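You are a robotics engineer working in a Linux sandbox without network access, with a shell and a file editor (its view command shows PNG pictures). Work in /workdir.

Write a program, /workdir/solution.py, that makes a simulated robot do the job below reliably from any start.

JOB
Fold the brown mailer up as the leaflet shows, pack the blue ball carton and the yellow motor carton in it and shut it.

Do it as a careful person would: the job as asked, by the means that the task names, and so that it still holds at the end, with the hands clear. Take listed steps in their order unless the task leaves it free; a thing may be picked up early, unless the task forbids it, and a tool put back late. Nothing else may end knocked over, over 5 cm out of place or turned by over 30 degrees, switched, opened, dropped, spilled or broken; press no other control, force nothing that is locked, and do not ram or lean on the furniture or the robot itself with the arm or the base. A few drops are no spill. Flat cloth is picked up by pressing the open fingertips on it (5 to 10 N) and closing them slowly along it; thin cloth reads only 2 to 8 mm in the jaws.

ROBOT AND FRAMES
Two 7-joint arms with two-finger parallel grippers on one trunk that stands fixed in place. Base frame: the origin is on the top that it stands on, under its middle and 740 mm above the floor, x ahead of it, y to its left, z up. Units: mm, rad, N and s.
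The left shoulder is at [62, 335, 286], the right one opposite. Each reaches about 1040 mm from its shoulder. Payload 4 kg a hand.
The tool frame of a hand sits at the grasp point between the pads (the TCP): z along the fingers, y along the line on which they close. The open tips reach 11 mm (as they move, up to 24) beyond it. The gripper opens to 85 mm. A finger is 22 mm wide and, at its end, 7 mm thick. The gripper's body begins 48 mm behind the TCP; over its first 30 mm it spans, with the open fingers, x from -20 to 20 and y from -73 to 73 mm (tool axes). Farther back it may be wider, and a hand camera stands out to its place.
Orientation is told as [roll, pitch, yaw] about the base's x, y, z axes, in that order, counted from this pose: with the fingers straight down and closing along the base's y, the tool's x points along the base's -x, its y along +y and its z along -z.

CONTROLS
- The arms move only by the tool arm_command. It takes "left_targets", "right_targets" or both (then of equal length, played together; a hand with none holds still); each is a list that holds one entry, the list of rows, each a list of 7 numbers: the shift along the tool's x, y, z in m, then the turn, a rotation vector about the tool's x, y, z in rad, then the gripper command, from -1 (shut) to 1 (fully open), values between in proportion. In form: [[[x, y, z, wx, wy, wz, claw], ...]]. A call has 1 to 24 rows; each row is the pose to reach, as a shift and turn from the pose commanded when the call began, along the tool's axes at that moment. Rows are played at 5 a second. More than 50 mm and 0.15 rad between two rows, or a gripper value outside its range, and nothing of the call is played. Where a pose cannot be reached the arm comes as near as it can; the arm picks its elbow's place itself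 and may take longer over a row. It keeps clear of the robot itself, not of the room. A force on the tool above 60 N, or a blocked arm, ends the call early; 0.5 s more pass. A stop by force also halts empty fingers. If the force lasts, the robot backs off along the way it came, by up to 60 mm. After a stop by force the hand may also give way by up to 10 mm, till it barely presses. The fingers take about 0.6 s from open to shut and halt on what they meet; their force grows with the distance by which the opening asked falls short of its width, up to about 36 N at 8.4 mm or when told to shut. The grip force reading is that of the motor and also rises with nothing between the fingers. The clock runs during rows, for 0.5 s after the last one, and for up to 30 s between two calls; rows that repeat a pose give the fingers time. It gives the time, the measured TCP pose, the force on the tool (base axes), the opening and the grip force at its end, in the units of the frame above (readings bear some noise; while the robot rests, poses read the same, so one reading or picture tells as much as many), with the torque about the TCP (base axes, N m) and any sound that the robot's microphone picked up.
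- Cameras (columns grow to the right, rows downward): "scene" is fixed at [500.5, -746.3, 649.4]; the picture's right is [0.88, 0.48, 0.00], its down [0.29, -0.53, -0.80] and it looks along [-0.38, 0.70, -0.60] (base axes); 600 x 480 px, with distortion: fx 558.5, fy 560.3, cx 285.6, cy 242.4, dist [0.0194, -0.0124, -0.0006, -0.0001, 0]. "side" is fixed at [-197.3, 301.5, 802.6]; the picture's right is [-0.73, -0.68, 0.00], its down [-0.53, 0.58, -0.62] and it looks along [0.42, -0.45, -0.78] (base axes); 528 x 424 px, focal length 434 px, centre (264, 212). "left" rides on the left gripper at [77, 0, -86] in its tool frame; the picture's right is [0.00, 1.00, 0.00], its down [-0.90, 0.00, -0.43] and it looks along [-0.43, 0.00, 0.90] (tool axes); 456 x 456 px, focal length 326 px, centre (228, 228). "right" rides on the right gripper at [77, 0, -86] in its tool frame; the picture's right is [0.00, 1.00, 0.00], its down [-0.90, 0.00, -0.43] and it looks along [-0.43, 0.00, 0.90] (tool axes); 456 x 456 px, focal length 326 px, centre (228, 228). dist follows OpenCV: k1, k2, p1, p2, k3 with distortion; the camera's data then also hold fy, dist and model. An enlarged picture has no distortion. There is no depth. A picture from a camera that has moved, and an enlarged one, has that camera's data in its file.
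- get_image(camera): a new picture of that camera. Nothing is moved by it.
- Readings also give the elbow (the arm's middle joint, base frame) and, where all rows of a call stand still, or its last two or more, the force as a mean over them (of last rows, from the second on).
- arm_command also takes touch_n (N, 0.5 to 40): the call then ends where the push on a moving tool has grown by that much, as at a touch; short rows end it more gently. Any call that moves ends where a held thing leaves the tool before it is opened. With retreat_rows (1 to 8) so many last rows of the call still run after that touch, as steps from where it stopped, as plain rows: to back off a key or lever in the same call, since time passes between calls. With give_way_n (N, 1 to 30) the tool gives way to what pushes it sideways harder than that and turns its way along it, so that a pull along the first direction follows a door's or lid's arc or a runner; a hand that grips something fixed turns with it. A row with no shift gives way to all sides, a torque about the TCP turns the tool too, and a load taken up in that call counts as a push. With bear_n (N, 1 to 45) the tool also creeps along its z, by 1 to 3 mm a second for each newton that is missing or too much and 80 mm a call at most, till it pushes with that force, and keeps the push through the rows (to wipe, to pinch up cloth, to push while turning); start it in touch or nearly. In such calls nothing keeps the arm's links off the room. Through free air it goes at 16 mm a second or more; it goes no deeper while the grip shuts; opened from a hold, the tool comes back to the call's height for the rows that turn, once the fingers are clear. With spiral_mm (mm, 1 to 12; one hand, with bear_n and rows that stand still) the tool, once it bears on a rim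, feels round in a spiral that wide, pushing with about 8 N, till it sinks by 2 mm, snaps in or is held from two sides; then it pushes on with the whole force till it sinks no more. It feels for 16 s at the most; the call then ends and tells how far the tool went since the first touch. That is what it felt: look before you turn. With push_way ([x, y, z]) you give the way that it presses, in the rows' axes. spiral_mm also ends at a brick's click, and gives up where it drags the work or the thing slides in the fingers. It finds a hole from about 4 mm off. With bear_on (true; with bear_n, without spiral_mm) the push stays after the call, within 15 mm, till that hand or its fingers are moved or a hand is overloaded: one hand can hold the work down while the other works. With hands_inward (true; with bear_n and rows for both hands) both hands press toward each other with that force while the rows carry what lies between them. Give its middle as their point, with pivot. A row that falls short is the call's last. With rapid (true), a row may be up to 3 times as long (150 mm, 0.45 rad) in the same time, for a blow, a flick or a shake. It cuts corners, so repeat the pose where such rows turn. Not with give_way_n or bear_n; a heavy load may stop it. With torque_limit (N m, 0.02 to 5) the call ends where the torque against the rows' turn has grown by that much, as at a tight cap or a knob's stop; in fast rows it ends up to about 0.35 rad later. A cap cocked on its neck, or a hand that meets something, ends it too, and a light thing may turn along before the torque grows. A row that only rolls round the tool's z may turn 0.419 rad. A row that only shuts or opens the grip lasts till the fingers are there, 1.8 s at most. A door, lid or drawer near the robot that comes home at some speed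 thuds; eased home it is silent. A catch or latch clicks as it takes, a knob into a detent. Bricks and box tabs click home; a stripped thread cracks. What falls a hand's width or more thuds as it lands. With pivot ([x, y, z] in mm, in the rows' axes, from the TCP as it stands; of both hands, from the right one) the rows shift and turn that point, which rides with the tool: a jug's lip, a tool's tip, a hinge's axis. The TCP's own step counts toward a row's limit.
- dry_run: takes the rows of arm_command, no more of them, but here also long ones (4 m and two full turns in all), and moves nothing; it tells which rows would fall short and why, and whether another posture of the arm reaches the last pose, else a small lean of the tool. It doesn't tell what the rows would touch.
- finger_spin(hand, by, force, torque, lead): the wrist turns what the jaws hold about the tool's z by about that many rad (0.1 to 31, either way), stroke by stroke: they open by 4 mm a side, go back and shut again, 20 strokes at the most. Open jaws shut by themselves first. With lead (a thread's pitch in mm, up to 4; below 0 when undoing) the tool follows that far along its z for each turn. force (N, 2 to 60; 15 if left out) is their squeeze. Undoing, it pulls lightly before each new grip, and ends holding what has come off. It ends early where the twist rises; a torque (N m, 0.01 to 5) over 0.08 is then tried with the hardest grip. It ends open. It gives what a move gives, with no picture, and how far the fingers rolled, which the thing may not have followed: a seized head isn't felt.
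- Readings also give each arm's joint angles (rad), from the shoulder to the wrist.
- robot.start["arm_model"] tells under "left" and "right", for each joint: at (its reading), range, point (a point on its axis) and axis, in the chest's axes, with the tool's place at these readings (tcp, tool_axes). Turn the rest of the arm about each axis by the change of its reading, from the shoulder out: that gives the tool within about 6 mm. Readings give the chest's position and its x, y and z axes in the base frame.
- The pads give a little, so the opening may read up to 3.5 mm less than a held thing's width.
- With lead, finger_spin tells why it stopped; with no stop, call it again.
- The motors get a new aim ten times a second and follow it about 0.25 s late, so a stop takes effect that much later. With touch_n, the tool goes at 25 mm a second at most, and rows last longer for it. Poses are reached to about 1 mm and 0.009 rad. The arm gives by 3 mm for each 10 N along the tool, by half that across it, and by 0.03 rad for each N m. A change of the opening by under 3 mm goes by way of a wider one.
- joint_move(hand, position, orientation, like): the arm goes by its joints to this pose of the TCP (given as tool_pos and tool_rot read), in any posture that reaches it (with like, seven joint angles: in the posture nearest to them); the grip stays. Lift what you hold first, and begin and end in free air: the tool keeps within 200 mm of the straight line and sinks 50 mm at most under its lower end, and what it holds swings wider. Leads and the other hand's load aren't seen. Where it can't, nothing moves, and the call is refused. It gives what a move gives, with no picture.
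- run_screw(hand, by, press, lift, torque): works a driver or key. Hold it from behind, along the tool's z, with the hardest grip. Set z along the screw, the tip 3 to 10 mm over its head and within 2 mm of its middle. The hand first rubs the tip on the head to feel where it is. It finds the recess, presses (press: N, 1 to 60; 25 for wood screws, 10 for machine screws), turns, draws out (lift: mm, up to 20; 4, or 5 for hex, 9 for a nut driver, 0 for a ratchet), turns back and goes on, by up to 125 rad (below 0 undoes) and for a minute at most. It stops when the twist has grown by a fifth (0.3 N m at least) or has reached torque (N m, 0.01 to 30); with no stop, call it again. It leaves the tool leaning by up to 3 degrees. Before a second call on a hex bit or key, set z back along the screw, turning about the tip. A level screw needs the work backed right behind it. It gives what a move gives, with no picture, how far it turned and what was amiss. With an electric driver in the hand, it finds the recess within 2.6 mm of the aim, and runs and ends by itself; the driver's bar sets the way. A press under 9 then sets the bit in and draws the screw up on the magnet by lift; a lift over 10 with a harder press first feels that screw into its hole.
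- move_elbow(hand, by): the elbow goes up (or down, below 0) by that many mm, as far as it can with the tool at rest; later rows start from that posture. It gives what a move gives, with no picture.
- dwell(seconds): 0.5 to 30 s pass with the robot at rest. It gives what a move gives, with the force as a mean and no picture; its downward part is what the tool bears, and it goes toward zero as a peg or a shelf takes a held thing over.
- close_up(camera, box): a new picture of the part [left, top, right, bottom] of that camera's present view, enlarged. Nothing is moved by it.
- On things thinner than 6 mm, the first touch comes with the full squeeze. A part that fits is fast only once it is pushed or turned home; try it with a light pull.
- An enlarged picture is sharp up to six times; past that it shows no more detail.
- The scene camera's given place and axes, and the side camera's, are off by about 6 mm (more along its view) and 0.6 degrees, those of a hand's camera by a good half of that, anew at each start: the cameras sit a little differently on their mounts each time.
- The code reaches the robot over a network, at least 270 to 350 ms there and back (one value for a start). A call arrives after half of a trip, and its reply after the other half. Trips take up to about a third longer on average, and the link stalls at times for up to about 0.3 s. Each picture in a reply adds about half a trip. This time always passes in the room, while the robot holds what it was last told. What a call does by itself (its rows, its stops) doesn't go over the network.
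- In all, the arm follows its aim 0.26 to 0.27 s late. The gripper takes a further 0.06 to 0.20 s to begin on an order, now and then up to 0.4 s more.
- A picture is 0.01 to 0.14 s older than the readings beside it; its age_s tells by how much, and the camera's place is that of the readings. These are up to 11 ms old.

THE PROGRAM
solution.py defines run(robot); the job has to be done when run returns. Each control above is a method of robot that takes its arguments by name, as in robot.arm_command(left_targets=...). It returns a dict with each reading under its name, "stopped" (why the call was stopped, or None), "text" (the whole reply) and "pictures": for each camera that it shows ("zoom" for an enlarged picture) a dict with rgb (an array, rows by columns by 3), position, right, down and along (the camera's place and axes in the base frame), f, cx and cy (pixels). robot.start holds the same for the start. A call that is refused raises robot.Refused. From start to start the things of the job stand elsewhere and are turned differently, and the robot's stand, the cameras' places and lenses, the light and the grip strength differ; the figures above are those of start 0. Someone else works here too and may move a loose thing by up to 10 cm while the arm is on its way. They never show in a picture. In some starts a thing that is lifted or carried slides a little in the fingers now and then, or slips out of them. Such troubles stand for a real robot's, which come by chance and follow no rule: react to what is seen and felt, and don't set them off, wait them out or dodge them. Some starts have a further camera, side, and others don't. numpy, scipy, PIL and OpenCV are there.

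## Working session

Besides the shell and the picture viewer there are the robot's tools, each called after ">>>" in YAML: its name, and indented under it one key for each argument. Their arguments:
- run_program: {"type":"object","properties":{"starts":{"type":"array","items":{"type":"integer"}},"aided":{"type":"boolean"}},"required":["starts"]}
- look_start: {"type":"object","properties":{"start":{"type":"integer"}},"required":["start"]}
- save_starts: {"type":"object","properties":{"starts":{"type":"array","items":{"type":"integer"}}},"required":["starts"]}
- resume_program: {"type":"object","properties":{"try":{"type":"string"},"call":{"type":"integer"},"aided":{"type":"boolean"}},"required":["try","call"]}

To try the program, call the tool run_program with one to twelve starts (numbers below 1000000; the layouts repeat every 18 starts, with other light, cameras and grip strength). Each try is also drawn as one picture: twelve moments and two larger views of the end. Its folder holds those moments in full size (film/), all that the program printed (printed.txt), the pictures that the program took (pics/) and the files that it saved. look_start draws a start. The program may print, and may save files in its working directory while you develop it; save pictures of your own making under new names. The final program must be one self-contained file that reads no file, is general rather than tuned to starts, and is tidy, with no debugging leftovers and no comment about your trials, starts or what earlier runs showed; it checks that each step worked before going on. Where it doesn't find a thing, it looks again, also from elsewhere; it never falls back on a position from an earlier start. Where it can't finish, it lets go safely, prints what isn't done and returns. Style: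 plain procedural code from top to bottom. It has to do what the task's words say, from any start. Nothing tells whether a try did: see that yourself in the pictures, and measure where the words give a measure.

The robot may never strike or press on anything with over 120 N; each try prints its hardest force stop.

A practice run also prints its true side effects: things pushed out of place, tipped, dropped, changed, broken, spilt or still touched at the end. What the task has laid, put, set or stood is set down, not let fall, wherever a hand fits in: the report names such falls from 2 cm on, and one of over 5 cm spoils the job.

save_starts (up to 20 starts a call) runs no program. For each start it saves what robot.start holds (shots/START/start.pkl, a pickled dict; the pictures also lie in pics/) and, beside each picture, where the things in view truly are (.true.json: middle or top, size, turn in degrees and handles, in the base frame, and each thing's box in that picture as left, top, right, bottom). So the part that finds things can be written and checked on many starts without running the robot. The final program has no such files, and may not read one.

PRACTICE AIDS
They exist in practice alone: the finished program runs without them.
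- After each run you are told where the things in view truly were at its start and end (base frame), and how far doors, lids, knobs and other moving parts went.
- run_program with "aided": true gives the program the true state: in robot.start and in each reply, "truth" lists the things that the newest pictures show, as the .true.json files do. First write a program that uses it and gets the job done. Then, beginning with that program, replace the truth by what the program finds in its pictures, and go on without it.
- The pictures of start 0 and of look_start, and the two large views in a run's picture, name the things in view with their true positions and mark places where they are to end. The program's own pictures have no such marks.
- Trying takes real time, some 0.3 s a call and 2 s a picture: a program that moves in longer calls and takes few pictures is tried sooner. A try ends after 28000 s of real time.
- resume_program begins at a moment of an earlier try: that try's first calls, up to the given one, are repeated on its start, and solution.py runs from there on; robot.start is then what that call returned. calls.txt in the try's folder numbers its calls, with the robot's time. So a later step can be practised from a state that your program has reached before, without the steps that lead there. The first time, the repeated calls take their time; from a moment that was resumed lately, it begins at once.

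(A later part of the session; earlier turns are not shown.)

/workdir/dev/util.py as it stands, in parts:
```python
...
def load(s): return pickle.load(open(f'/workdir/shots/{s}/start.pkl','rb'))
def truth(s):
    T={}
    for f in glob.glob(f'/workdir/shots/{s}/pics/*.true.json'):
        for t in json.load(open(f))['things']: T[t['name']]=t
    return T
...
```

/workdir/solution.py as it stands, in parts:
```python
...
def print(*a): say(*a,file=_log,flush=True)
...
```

View /workdir/runs/031_start8/film.png

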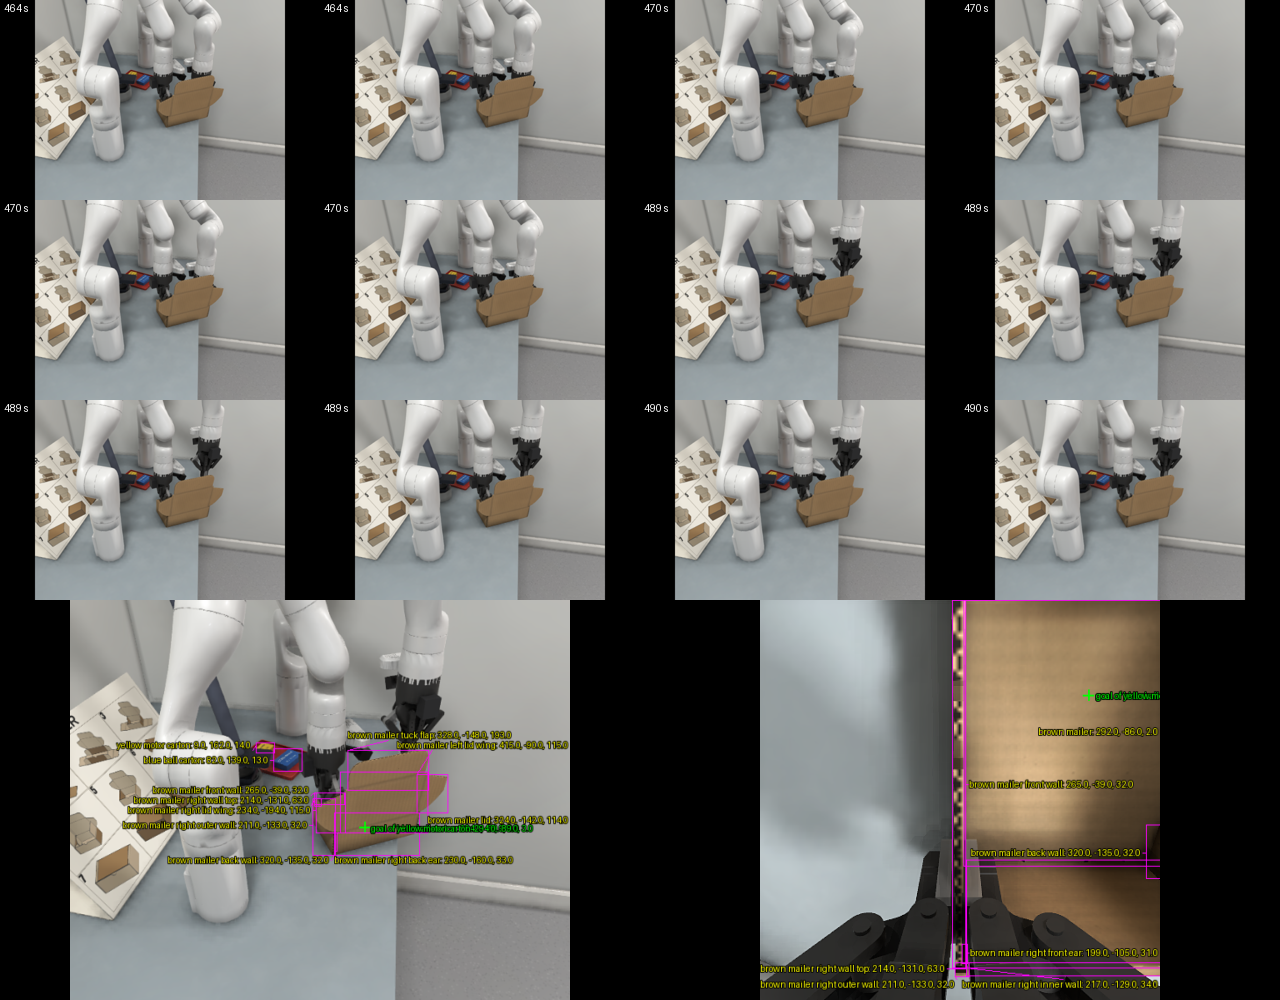

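```bash
cd /workdir; ls runs/031_start8 runs/031_start8/pics pics start0/pics; cat dev/geo.py dev/util.py dev/mont.py; cat dev/e9.py; cat shots/8/pics/*scene*true.json | head -c 5000
```

```text
pics:

runs/031_start8:
calls.txt
film
film.png
log.txt
pics
printed.txt
solution.py

runs/031_start8/pics:
219_scene.json
219_scene.png
230_scene.json
230_scene.png
231_zoom.json
231_zoom.png

start0/pics:
000_left.json
000_left.png
000_right.json
000_right.png
000_scene.json
000_scene.png
000_side.json
000_side.png
import numpy as np, cv2
from scipy.spatial.transform import Rotation as Rot
from scipy.spatial import cKDTree
np.set_printoptions(suppress=True,precision=2,linewidth=200)
A=lambda *a: np.array(a,float)
D=np.radians
U,V,Z=np.eye(3)
def unit(v): return np.asarray(v,float)/np.linalg.norm(v)
def rot(axis,deg): return Rot.from_rotvec(unit(axis)*D(deg)).as_matrix()
def frame(z,x):
    z=unit(z); x=unit(np.asarray(x,float)-z*np.dot(x,z)); return np.column_stack([x,np.cross(z,x),z])
def rect(a,b,c,d): return [(a,c),(b,c),(b,d),(a,d)]
PAN={'base':(None,None,None,rect(-93,93,-54,54)),
 'front':('base',(0,-54),(-1,0),rect(-90.2,90.2,-114.5,-54)),
 'back':('base',(0,54),(1,0),rect(-90.2,90.2,54,115)),
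 'lid':('back',(0,115),(1,0),rect(-82.5,82.5,115,219.3)),
 'flap':('lid',(0,219.3),(1,0),[(-77.7,219.3),(77.7,219.3),(77.7,252),(71,268),(56,274.3),(-56,274.3),(-71,268),(-77.7,252)])}
for s,n in((1,'+'),(-1,'-')):
    m=lambda P:[(s*u,v) for u,v in P]
    ear=[(90.2,57),(136.5,57),(139.7,60),(139.7,97),(114.5,111),(90.2,112.5)]
    PAN['fear'+n]=('front',(s*90.2,0),(0,-s),[(s*u,-v) for u,v in ear])
    PAN['bear'+n]=('back',(s*90.2,0),(0,-s),m(ear))
    PAN['outer'+n]=('base',(s*93,0),(0,-s),m(rect(93,154.3,-55.3,55.3)))
    PAN['top'+n]=('outer'+n,(s*154.3,0),(0,-s),m(rect(154.3,160.7,-51,51)))
    PAN['inner'+n]=('top'+n,(s*160.7,0),(0,-s),m([(160.7,-51),(219.5,-48),(219.5,48),(160.7,51)]))
    PAN['wing'+n]=('lid',(s*82.5,0),(0,-s),m([(82.5,117.5),(97,122),(110,130),(123,145),(134,162),(134,194.5),(82.5,212)]))
def frames(ang):
    F={}
    for n,(par,p,a,_) in PAN.items():
        if par is None: F[n]=(np.eye(3),np.zeros(3)); continue
        R,t=F[par]; Q=rot(A(*a,0),ang.get(n,0)); p=A(*p,1.5); F[n]=(R@Q,t+R@(p-Q@p))
    return F
def panel_dist(P,n,F):
    R,t=F[n]; q=(P-t)@R; poly=np.array(PAN[n][3],float); c=poly.mean(0); d=np.full(len(q),-1e9)
    for a,b in zip(poly,np.roll(poly,-1,0)):
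        e=unit(b-a); nn=A(e[1],-e[0]); nn*=np.sign(nn@(a-c)); d=np.maximum(d,(q[:,:2]-a)@nn)
    h=abs(q[:,2]-1.5)-1.5
    return np.hypot(np.maximum(d,0),np.maximum(h,0))+np.minimum(np.maximum(d,h),0)
def tipz(w): return 11+np.sqrt(57.5**2-(37-(85-w)/2)**2)-44.2
def boxpts(lo,hi,sp=3.):
    ax=[np.linspace(a,b,max(2,int(abs(b-a)/sp)+1)) for a,b in zip(lo,hi)]
    G=np.stack(np.meshgrid(*ax,indexing='ij'),-1); m=np.zeros(G.shape[:3],bool); m[[0,-1]]=m[:,[0,-1]]=m[:,:,[0,-1]]=True
    return G[m]
def link(a,b,r,hx):
    a,b=A(*a),A(*b); e=unit(b-a); P=boxpts((-hx,-r,-r*.7),(hx,r,np.linalg.norm(b-a)+r*.7))
    return np.c_[P[:,0],a+P[:,2:3]*e+P[:,1:2]*A(e[1],-e[0])]
def cyl(r,z0,z1,sp=6):
    a,z=np.meshgrid(np.arange(0,6.283,sp/r),np.arange(z0,z1+.1,sp)); return np.c_[r*np.cos(a.ravel()),r*np.sin(a.ravel()),z.ravel()]
_H={}
def hand(w):
    w=round(w)
    if w in _H: return _H[w]
    t=tipz(w); y=w/2; k=w/85
    pad=boxpts((-11,y,t-37.5),(11,y+6.3,t),2)
    back=boxpts((-7.5,y+6.3,t-45),(7.5,y+13,t-6),2.5)
    kn=np.vstack([link((y+7,t-44.5),(y+25,t-51),6,14),link((y+25,t-51),(57+5*k,-70-17*k),6,14),link((y+7,t-44.5),(13,-77),6,19.5),link((57+5*k,-70-17*k),(30,-84),6,8)])
    mir=lambda P:np.vstack([P,P*A(1,-1,1)])
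    body=np.vstack([boxpts((-16,-40,-100),(16,40,-72),5),boxpts((-16,-20,-72),(16,20,-63),5),cyl(38,-145,-100),cyl(45,-330,-145),boxpts((38,-50,-178),(72,50,-146),6),boxpts((-60,-17,-118),(-36,17,-76),5),boxpts((62,-15,-115),(96,15,-80),5),boxpts((36,-6,-122),(70,6,-104),5)])
    _H[w]={'pad':mir(pad),'finger':mir(back),'knuckle':mir(kn),'body':body}; return _H[w]
def world(p,R,w): return {k:p+P@R.T for k,P in hand(w).items()}
def clear(p,R,w,ang,lim=12):
    F=frames(ang); out={}
    for k,P in world(p,R,w).items():
        for n in PAN:
            d=panel_dist(P,n,F).min()
            if d<lim: out[f'{k}/{n}']=round(float(d),1)
        if P[:,2].min()<lim: out[f'{k}/table']=round(float(P[:,2].min()),1)
    return out
def handhand(a,b):
    P=np.vstack(list(world(*a).values())); Q=np.vstack(list(world(*b).values()))
    return round(float(cKDTree(P).query(Q[::2],distance_upper_bound=150)[0].min()),1)
def draw(hands,ang,views=((0,0),(90,0),(0,90),(35,30)),size=420,k=1.0,c=(0,20,80)):
    F=frames(ang); ims=[]
    for az,el in views:
        M=rot(U,el)@rot(Z,-az); pr=lambda P:((P-c)@M.T); px=lambda q:np.c_[size/2+k*q[:,0],size/2-k*q[:,2]]
        im=np.full((size,size,3),255,np.uint8)
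        for h,col in zip(hands,((200,120,120),(120,120,220))):
            q=px(pr(np.vstack(list(world(*h).values())))).astype(int); q=q[(q>=0).all(1)&(q<size).all(1)]; im[q[:,1],q[:,0]]=col
        for n in PAN:
            R,t=F[n]; P=np.c_[np.array(PAN[n][3]),np.full(len(PAN[n][3]),1.5)]@R.T+t
            cv2.polylines(im,[px(pr(P)).astype(np.int32)],True,(0,90,160),1,cv2.LINE_AA)
        cv2.rectangle(im,(0,0),(size-1,size-1),(0,0,0)); ims.append(im)
    return np.hstack(ims)
def wristinfo(h,p,R,c,yaw):
    M=rot(Z,yaw); W=A(*c,0)+M@(p-R[:,2]*309.5); S=A(60,330 if h=='left' else -330,286); d=np.linalg.norm(W-S)
    e=(W-S)/d; up=unit(Z-e*e[2]); a=(421**2-314.4**2+d*d)/(2*d); E=S+e*a+up*np.sqrt(max(0,421**2-a*a))
    return f'W{W.round()} d={d:.0f} j6={np.degrees(np.arccos(unit(W-E)@M@R[:,2])):.0f}'
cos=lambda d:np.cos(D(d)); sin=lambda d:np.sin(D(d))
def lean(deg,way,cam): return frame(-(cos(deg)*Z+sin(deg)*unit(way)),cam)
def tool(P,R,w=0,off=(0,0,0)): return np.asarray(P,float)-R@(A(0,0,tipz(w))+off),R,w
import pickle, json, glob, numpy as np, cv2
def project(p, P):
    d=np.asarray(P,float)-p['position']
    z=d@np.asarray(p['along']); x=d@np.asarray(p['right'])/z; y=d@np.asarray(p['down'])/z
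    if 'dist' in p:
        k1,k2,p1,p2,k3=p['dist']; r2=np.minimum(x*x+y*y,1.5); g=1+k1*r2+k2*r2*r2+k3*r2**3
        x,y=x*g+2*p1*x*y+p2*(r2+2*x*x), y*g+p1*(r2+2*y*y)+2*p2*x*y
    u=p['f']*x+p['cx']; v=p.get('fy',p['f'])*y+p['cy']
    u=np.where(z>1,u,-1e4)
    return u,v
def ortho(p,x0,x1,y0,y1,res,z=0):
    X,Y=np.meshgrid(np.arange(x1,x0,-res),np.arange(y1,y0,-res),indexing='ij')
    u,v=project(p,np.dstack([X,Y,np.full(X.shape,z)]))
    return cv2.remap(p['rgb'],u.astype('f4')-.5,v.astype('f4')-.5,cv2.INTER_LINEAR)
def load(s): return pickle.load(open(f'/workdir/shots/{s}/start.pkl','rb'))
def truth(s):
    T={}
    for f in glob.glob(f'/workdir/shots/{s}/pics/*.true.json'):
        for t in json.load(open(f))['things']: T[t['name']]=t
    return T
def loadpic(f):
    p=json.load(open(f[:-4]+'.json')); p={k:(np.array(v) if isinstance(v,list) else v) for k,v in p.items()}
    p['rgb']=cv2.imread(f)[:,:,::-1].copy(); return p
import cv2,glob,sys,numpy as np
d=glob.glob(f'/workdir/runs/{sys.argv[1]}*')[0]; pat=sys.argv[2] if len(sys.argv)>2 else '*zoom'; k=int(sys.argv[3]) if len(sys.argv)>3 else 400
fs=sorted(glob.glob(f'{d}/pics/{pat}.png')); print([f.split('/')[-1] for f in fs])
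ims=[]
for f in fs:
    im=cv2.imread(f); s=k/max(im.shape[:2]); im=cv2.resize(im,None,fx=s,fy=s,interpolation=cv2.INTER_AREA); c=np.zeros((k,k,3),np.uint8); c[:im.shape[0],:im.shape[1]]=im; ims.append(c)
n=min(len(ims),1600//k)
while len(ims)%n: ims.append(ims[0]*0)
cv2.imwrite('/tmp/a.png',np.vstack([np.hstack(ims[i:i+n]) for i in range(0,len(ims),n)]))
def run(robot):
    init(robot); pic('scene'); took('right'); hw='left'; s=-1; v=-8
    out=s*U; k=np.sign(np.cross(-Z,-V)@out); Rl=lambda d: lean(d,out,-V)
    trail=lambda u,z,w,d: tool(A(u*s,v,z),Rl(d),w,A(0,k*w/2,0))
    p,R,_=trail(94.5,12,9,0); go(hw,(p+Z*3,R,14),(p+Z*10,R,10),(p+Z*10,R,10),step=2); rep(hw,f'f {S.r[hw+"_grip_width"]}')
    go(hw,*[(p+Z*10,R,5)]*3); rep(hw,f'g {S.r[hw+"_grip_width"]} {S.r[hw+"_grasp_force"]}')
    go(hw,(p+Z*2,R,5),step=2); rep(hw,'drag')
    go(hw,(p-Z*6,R,5),step=2); rep(hw,'drag')
    go(hw,(p,R,5),(p,R,40),step=4); rep(hw,'open'); up(hw,70); rep(hw,'free')
    go(hw,tool(A(-87,-8,75),R0@np.eye(3)*0+Rl(0),0)); go(hw,S.cmd[hw]); go(hw,tool(A(-87,-8,57),Rl(0),0),step=3); rep(hw,'press'); up(hw,100); pic('scene'); rep(hw,'free'); snap()
{"time_s": 0.0, "things": [{"name": "brown mailer", "centre": [260.0, -197.0, 2.0], "size": [186.0, 108.0, 3.0], "yaw": 85.0, "tilt": 0, "foot_top_z": [0.0, 3.0], "box": [280, 273, 369, 366]}, {"name": "blue ball carton", "centre": [82.0, 139.0, 13.0], "size": [72.0, 44.0, 17.0], "yaw": 67.0, "tilt": 0, "foot_top_z": [4.0, 21.0], "box": [244, 178, 279, 205]}, {"name": "brown mailer inside", "top": [256.0, -197.0, 3.0], "size": [142.0, 81.0], "yaw": 85.0}, {"name": "yellow motor carton", "centre": [9.0, 162.0, 14.0], "size": [62.0, 36.0, 20.0], "yaw": 77.0, "tilt": 0, "foot_top_z": [4.0, 24.0], "box": [223, 171, 245, 183]}, {"name": "brown mailer left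 front ear", "centre": [333.0, -318.0, 2.0], "handles": [[327.0, -336.0, 2.0]], "moves": "turns", "axis": [-1.0, 0.09, 0.0], "pivot": [337.0, -294.0, 2.0], "now": -0.0, "shut_open": [90.0, 0.0], "box": [349, 363, 392, 398]}, {"name": "brown mailer right front ear", "centre": [353.0, -91.0, 2.0], "handles": [[350.0, -73.0, 2.0]], "moves": "turns", "axis": [1.0, -0.09, 0.0], "pivot": [353.0, -115.0, 2.0], "now": -0.0, "shut_open": [90.0, 0.0], "box": [370, 267, 402, 290]}, {"name": "brown mailer right inner wall", "centre": [276.0, -7.0, 2.0], "handles": [[278.0, 15.0, 2.0]], "moves": "turns", "axis": [1.0, -0.09, 0.0], "pivot": [274.0, -37.0, 2.0], "now": -0.0, "shut_open": [90.0, 0.0], "box": [317, 233, 374, 259]}, {"name": "brown mailer front wall", "centre": [344.0, -205.0, 2.0], "moves": "turns", "axis": [-0.09, -1.0, 0.0], "pivot": [314.0, -202.0, 2.0], "now": -0.0, "shut_open": [90.0, 0.0], "box": [352, 285, 403, 372]}, {"name": "brown mailer right wall top", "centre": [274.0, -40.0, 2.0], "moves": "turns", "axis": [1.0, -0.09, 0.0], "pivot": [273.0, -44.0, 2.0], "now": -0.0, "shut_open": [90.0, 0.0], "box": [317, 251, 371, 261]}, {"name": "brown mailer left outer wall", "centre": [249.0, -321.0, 2.0], "moves": "turns", "axis": [-1.0, 0.09, 0.0], "pivot": [252.0, -290.0, 2.0], "now": 0.0, "shut_open": [90.0, 0.0], "box": [268, 350, 352, 400]}, {"name": "brown mailer left wall top", "centre": [246.0, -355.0, 2.0], "moves": "turns", "axis": [-1.0, 0.09, 0.0], "pivot": [246.0, -351.0, 2.0], "now": -0.0, "shut_open": [90.0, 0.0], "box": [270, 383, 342, 403]}, {"name": "brown mailer left inner wall", "centre": [243.0, -388.0, 2.0], "handles": [[241.0, -410.0, 2.0]], "moves": "turns", "axis": [-1.0, 0.09, 0.0], "pivot": [246.0, -358.0, 2.0], "now": -0.0, "shut_open": [90.0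, 0.0], "box": [260, 387, 341, 440]}, {"name": "brown mailer right outer wall", "centre": [271.0, -74.0, 2.0], "moves": "turns", "axis": [1.0, -0.09, 0.0], "pivot": [268.0, -104.0, 2.0], "now": 0.0, "shut_open": [90.0, 0.0], "box": [307, 253, 373, 284]}, {"name": "brown mailer left back ear", "centre": [167.0, -303.0, 2.0], "handles": [[169.0, -322.0, 2.0]], "moves": "turns", "axis": [-1.0, 0.09, 0.0], "pivot": [167.0, -279.0, 2.0], "now": 0.0, "shut_open": [90.0, 0.0], "box": [239, 342, 279, 374]}, {"name": "brown mailer right back ear", "centre": [187.0, -77.0, 2.0], "handles": [[192.0, -59.0, 2.0]], "moves": "turns", "axis": [1.0, -0.09, 0.0], "pivot": [183.0, -100.0, 2.0], "now": 0.0, "shut_open": [90.0, 0.0], "box": [276, 253, 311, 274]}, {"name": "brown mailer back wall", "centre": [176.0, -190.0, 2.0], "moves": "turns", "axis": [0.09, 1.0, 0.0], "pivot": [206.0, -193.0, 2.0], "now": -0.0, "shut_open": [90.0, 0.0], "box": [242, 269, 307, 349]}]}
```

```bash
cd /workdir; for r in 024 026 029 030 031; do echo == $r; cat runs/${r}_start8/printed.txt | cut -c1-210 | tail -14; done; tail -9 runs/030_start8/solution.py; python3 -c "
import sys; sys.path.insert(0,'dev')
from util import *
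T=truth(8)
for k,t in T.items():
    if 'brown' not in k: print(t)
print([k for k in T])
s=load(8); print(s.keys()); print({k:(v if k!='rgb' else v.shape) for k,v in s['pictures']['scene'].items()})
"
```

```text
== 024
#4 nudge r [31 51 53] [ 0.6  2.5 -0.1] front=91 +fe=81 +be=85 -be=-9 back=92 [299, -72, 3] -60.0 1 
#6 nudged r [ 31 100  51] [ 0.2 -0.1 -0.8] front=90 +fe=81 +be=85 -be=-9 back=86 [300, -71, 2] -60.0  
#9 roll l [-66 -54  37] [ 1.3 -0.   6.4] front=90 -outer=3 +fe=81 -wall top=5 +be=85 -be=-9 back=82 [299, -69, 21] -60.0 8 
#11 down l [-60 -54  30] [-2.6  0.3  4.1] +inner=7 +wall top=7 front=90 +outer=11 +fe=81 +be=85 -be=-9 back=82 [300, -71, 3] -60.0 1 
#12 up r [132  -8  92] [ 0.1 -0.6 -1.6] +inner=6 +wall top=7 front=90 +outer=68 +fe=88 +be=85 -be=-9 back=82 [300, -71, 3] -60.0 1 
#13 open r [128  -8  79] [0.8 0.4 0. ] +inner=4 +wall top=5 front=90 +outer=84 +fe=89 +be=88 -be=-9 back=82 [300, -71, 3] -60.0 1 
#14 a r [94 -8 68] [2.8 0.4 1.8] +inner=12 +wall top=34 front=90 +outer=90 +fe=90 +be=90 -be=-9 back=81 [300, -70, 3] -60.0 1 
#15 b r [75 -8 60] [2.2 1.3 0.6] +inner=10 +wall top=63 front=90 +outer=90 +fe=90 +be=90 -be=-9 back=81 [300, -70, 3] -60.0 1 
#16 c r [73 -8 45] [0.3 0.5 1.9] +inner=38 +wall top=72 front=90 +outer=90 +fe=90 +be=90 -be=-9 back=82 [300, -70, 3] -60.0 1 
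#17 d r [76 -8 31] [ 1.7  1.4 -0.7] +inner=60 +wall top=78 front=90 +outer=90 +fe=90 +be=90 -be=-9 back=83 [300, -71, 3] -60.0 1 
#19 e 20.5 r [86 -8 24] [ 0.6 -0.2  1.2] +inner=81 +wall top=84 front=90 +outer=89 +fe=89 +be=89 -be=-9 back=83 [300, -71, 3] -60.0 1 
#20 f 9.2 r [90 -7 25] [-1.8 -0.8  5.2] +inner=111 +wall top=69 front=90 +outer=90 +fe=90 +be=90 -be=-9 back=83 [301, -70, 3] -60.0 1 
#22 open r [90 -7 27] [-1.2  0.3  0.8] +inner=90 +wall top=67 front=90 +outer=88 +fe=89 +be=89 -be=-9 back=83 [300, -70, 3] -60.0 1 
#23 free r [ 90  -8 123] [ 0.3  0.4 -0.9] +inner=62 +wall top=47 front=90 +outer=51 +fe=86 +be=85 -be=-9 back=83 [300, -70, 3] -60.0 1 
== 026
#0 start 9.1 31.5 r [91 -9 25] [-3.  -0.4  4.5] +inner=111 +wall top=69 +outer=90 +fe=90 front=90 back=83 [301, -70, 3] -60.0 1 
#1 light 9.1 9.4 r [91 -9 25] [-1.3 -0.4  2.2] +inner=111 +wall top=69 +outer=90 +fe=90 front=90 back=83 [300, -71, 3] -60.0 1 
  HEARD 2 heard: click, click
#2 drag 9.5 9.9 r [91 -9 23] [-2.1 -2.  15.2] +inner=100 +wall top=80 +outer=90 +fe=90 front=90 back=83 [301, -71, 3] -60.0 1 
#3 drag 9.1 10.1 r [91 -8 17] [-1.6 -0.7 15.4] +inner=100 +wall top=81 +outer=90 +fe=90 front=90 back=83 [301, -71, 3] -60.0 1 
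#4 drag 9.1 9.8 r [90 -7 11] [-1.1 -0.2 14.1] +inner=99 +wall top=81 +outer=90 +fe=90 front=90 back=83 [301, -71, 3] -60.0 1 
#5 open r [91 -9 22] [-0.1  0.4  0.1] +inner=102 +wall top=78 +outer=90 +fe=90 front=90 back=83 [300, -70, 3] -60.0 1 
== 029
#15 roll r [ 66 -56  32] [-0.3  0.5  0.2] +fe=90 +inner=102 +wall top=78 +outer=90 front=90 -fe=81 back=83 +be=89 -be=86 [289, -87, 14] -150.0 7 
#17 down r [ 61 -55  27] [ 4.  -1.5  5.1] +fe=90 -inner=8 -wall top=8 +inner=102 +wall top=78 +outer=90 front=90 -outer=11 -fe=81 back=83 +be=90 -be=86 [292, -86, 2] -150.0  
#18 up l [-133   -8   92] [-0.7 -0.5 -0.6] +fe=90 -inner=6 -wall top=6 +inner=102 +wall top=78 +outer=90 front=90 -outer=68 -fe=88 back=83 +be=89 -be=86 [292, -86, 2] -150.0  
#19 open l [-129   -8   79] [-1.2 -0.1 -0.3] +fe=90 -inner=4 -wall top=5 +inner=102 +wall top=78 +outer=90 front=90 -outer=85 -fe=89 back=83 +be=89 -be=88 [292, -86, 2] -150.0  
#20 a l [-92  -8  69] [-2.6 -1.1  0.9] +fe=90 -inner=12 -wall top=34 +inner=102 +wall top=78 +outer=90 front=90 -outer=90 -fe=90 back=83 +be=89 -be=90 [292, -86, 2] -150.0  
#21 b l [-75  -8  59] [-2.1 -0.3  1.5] +fe=90 -inner=10 -wall top=64 +inner=102 +wall top=78 +outer=90 front=90 -outer=90 -fe=90 back=83 +be=89 -be=90 [292, -86, 2] -150.0  
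#22 c l [-74  -9  45] [-3.  -0.8  2.9] +fe=90 -inner=17 -wall top=88 +inner=102 +wall top=78 +outer=90 front=90 -outer=90 -fe=90 back=83 +be=89 -be=90 [292, -86, 2] -150.0  
#24 d l [-78  -8  33] [-0.6 -0.3  2.7] +fe=90 -inner=43 -wall top=91 +inner=102 +wall top=78 +outer=90 front=90 -outer=90 -fe=90 back=83 +be=90 -be=90 [292, -87, 2] -150.0  
#25 e 20.9 l [-86  -7  28] [-0.6 -1.1  8.6] +fe=90 -inner=70 -wall top=91 +inner=102 +wall top=78 +outer=90 front=90 -outer=90 -fe=90 back=83 +be=90 -be=90 [291, -87, 2] -150.0  
#26 f 17.7 l [-89  -6  28] [ 1.3 -2.5 12. ] +fe=90 -inner=81 -wall top=85 +inner=102 +wall top=78 +outer=90 front=90 -outer=89 -fe=89 back=83 +be=90 -be=89 [293, -87, 2] -150.0  
#27 drag l [-90  -6  28] [ 2.  -8.3 29.2] +fe=90 -inner=87 -wall top=81 +inner=102 +wall top=78 +outer=90 front=90 -outer=89 -fe=89 back=83 +be=90 -be=89 [292, -87, 2] -150.0  
#28 open l [-90  -8  25] [ 1.1 -0.4  0.5] +fe=90 -inner=74 -wall top=80 +inner=102 +wall top=78 +outer=90 front=90 -outer=88 -fe=89 back=83 +be=90 -be=89 [292, -86, 2] -150.0  
#29 free l [-90  -9 123] [-0.6 -0.6 -1. ] +fe=90 -inner=48 -wall top=52 +inner=102 +wall top=78 +outer=90 front=90 -outer=88 -fe=86 back=83 +be=90 -be=86 [292, -86, 2] -150.0  
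#30 end r [ 61 -55  27] [1.  0.1 1.4] +fe=90 -inner=48 -wall top=52 +inner=102 +wall top=78 +outer=90 front=90 -outer=51 -fe=86 back=83 +be=90 -be=86 [292, -86, 2] -150.0  
== 030
    ~~~~~~~~~~^^^^^^^^
  File "solution.py", line 201, in nudge_back
    a=tool(A(u,100,50),RB,0,e); fly(h,a,60)
                                ~~~^^^^^^^^
  File "solution.py", line 106, in fly
    go(h,a,*swing(h,a,b,w),pose,step=46,ang=.145,tag='fly'); S.cmd[h]=meas(h)
    ~~^^^^^^^^^^^^^^^^^^^^^^^^^^^^^^^^^^^^^^^^^^^^^^^^^^^^^
  File "solution.py", line 70, in go
    def go(h,*way,**kw): return move(**{h:list(way)},**kw)
                                ~~~~^^^^^^^^^^^^^^^^^^^^^^
  File "solution.py", line 67, in move
    if bad: raise RuntimeError('fell short '+str(extra)[:300])
            ^^^^^^^^^^^^^^^^^^^^^^^^^^^^^^^^^^^^^^^^^^^^^^^^^^
RuntimeError: fell short ['left hand out of reach, approached as far as the arm can: row 3 (row 3: the arm would meet the other arm; short by 3.0 mm and 0.052 rad)', 'the left forearm leant on something, up to 
== 031
#2 f 10.8 l [-90  -8  19] [-1.8  2.7 -5. ] -inner=109 -outer=90 -fe=90 -wall top=69 +fe=90 +inner=102 +wall top=78 +outer=90 front=90 +be=90 back=84 [293, -85, 5] -150.0 1 
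#3 g 9.3 20.5 l [-90  -8  19] [-0.7  0.8 -5.9] -inner=110 -outer=90 -fe=90 -wall top=70 +fe=90 +inner=102 +wall top=78 +outer=90 front=90 +be=90 back=84 [292, -86, 5] -150.0 1 
#4 drag l [-90  -8  14] [-0.6 -0.6  4.3] -inner=109 -outer=90 -fe=90 -wall top=71 +fe=90 +inner=102 +wall top=78 +outer=90 front=90 +be=90 back=84 [292, -86, 2] -150.0  
#5 drag l [-90  -8  14] [ 0.4 -3.8 18.3] -inner=108 -outer=90 -fe=90 -wall top=72 +fe=90 +inner=102 +wall top=78 +outer=90 front=90 +be=90 back=84 [292, -86, 2] -150.0  
#6 open l [-90  -8  12] [ 0.1  0.2 -0.4] -inner=105 -outer=90 -fe=90 -wall top=74 +fe=90 +inner=102 +wall top=78 +outer=90 front=90 +be=90 back=84 [292, -86, 2] -150.0  
#7 free l [-90  -9  83] [-0.   0.1 -0.8] -inner=105 -outer=90 -fe=90 -wall top=74 +fe=90 +inner=102 +wall top=78 +outer=90 front=90 +be=90 back=84 [292, -86, 2] -150.0  
  HEARD 10 heard: click, click
#10 press l [-86  -7  64] [ 1.4 -3.8 15.4] -inner=96 -outer=90 -fe=90 -wall top=84 +fe=90 +inner=102 +wall top=78 +outer=90 front=90 +be=90 back=84 [292, -86, 2] -150.0  
#12 free l [-87  -6 157] [-0.1  0.2 -0.3] -inner=96 -outer=90 -fe=90 -wall top=85 +fe=90 +inner=102 +wall top=78 +outer=90 front=90 +be=90 back=84 [292, -86, 2] -150.0  
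    trail=lambda u,z,w,d: tool(A(u*s,v,z),Rl(d),w,A(0,k*w/2,0))
    go(hw,trail(95,20,36,0),trail(95,13,30,0),step=3); rep(hw,f'd2 {S.r[hw+"_grip_width"]}')
    go(hw,trail(95,12,20,0),trail(95,12,20,0),step=3); rep(hw,f'e {S.r[hw+"_grip_width"]}')
    p,R,_=trail(94.5,12,9,0); go(hw,(p,R,12),(p,R,6),(p,R,0),(p,R,0),step=2); rep(hw,f'f {S.r[hw+"_grip_width"]}')
    go(hw,*[(p,R,7)]*3,(p-Z*6,R,7),step=2); rep(hw,'drag')
    go(hw,(p,R,7),(p,R,40),step=4); rep(hw,'open'); up(hw,80); rep(hw,'free')
    grip(hw,0); R=lean(0,U,-U); S.cmd[hw]=meas(hw)
    nudge_back(hw,-50); relocate()
    R=lean(10,-U,-V); fly(hw,tool(A(-88,0,75),R,0),100); go(hw,tool(A(-88,0,58),R,0),step=3); rep(hw,'press'); up(hw,100); pic('scene'); rep(hw,'free'); snap()
{'name': 'blue ball carton', 'centre': [82.0, 139.0, 13.0], 'size': [72.0, 44.0, 17.0], 'yaw': 67.0, 'tilt': 0, 'foot_top_z': [4.0, 21.0]}
{'name': 'yellow motor carton', 'centre': [9.0, 162.0, 14.0], 'size': [62.0, 36.0, 20.0], 'yaw': 77.0, 'tilt': 0, 'foot_top_z': [4.0, 24.0]}
['brown mailer', 'blue ball carton', 'brown mailer inside', 'yellow motor carton', 'brown mailer left front ear', 'brown mailer right front ear', 'brown mailer right inner wall', 'brown mailer front wall', 'brown mailer right wall top', 'brown mailer left outer wall', 'brown mailer left wall top', 'brown mailer left inner wall', 'brown mailer right outer wall', 'brown mailer left back ear', 'brown mailer right back ear', 'brown mailer back wall']
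dict_keys(['stopped', 'text', 'time_s', 'left_tool_pos', 'left_tool_rot', 'left_contact_force', 'left_ft_torque', 'left_grip_width', 'left_grasp_force', 'left_joint angles', 'left_elbow', 'right_tool_pos', 'right_tool_rot', 'right_contact_force', 'right_ft_torque', 'right_grip_width', 'right_grasp_force', 'right_joint angles', 'right_elbow', 'chest position', 'chest axes', 'pictures', 'arm_model'])
{'position': array([ 297.4, -832.5,  627.9]), 'right': array([0.9859, 0.1673, 0.    ]), 'down': array([ 0.1012, -0.5965, -0.7962]), 'along': array([-0.1332,  0.785 , -0.605 ]), 'f': 538.3, 'cx': 285.6, 'cy': 242.4, 'fy': 540.0, 'dist': array([ 0.0194, -0.0124, -0.0006, -0.0001,  0.    ]), 'model': 'radial', 'age_s': 0.042, 'rgb': (480, 600, 3)}
```

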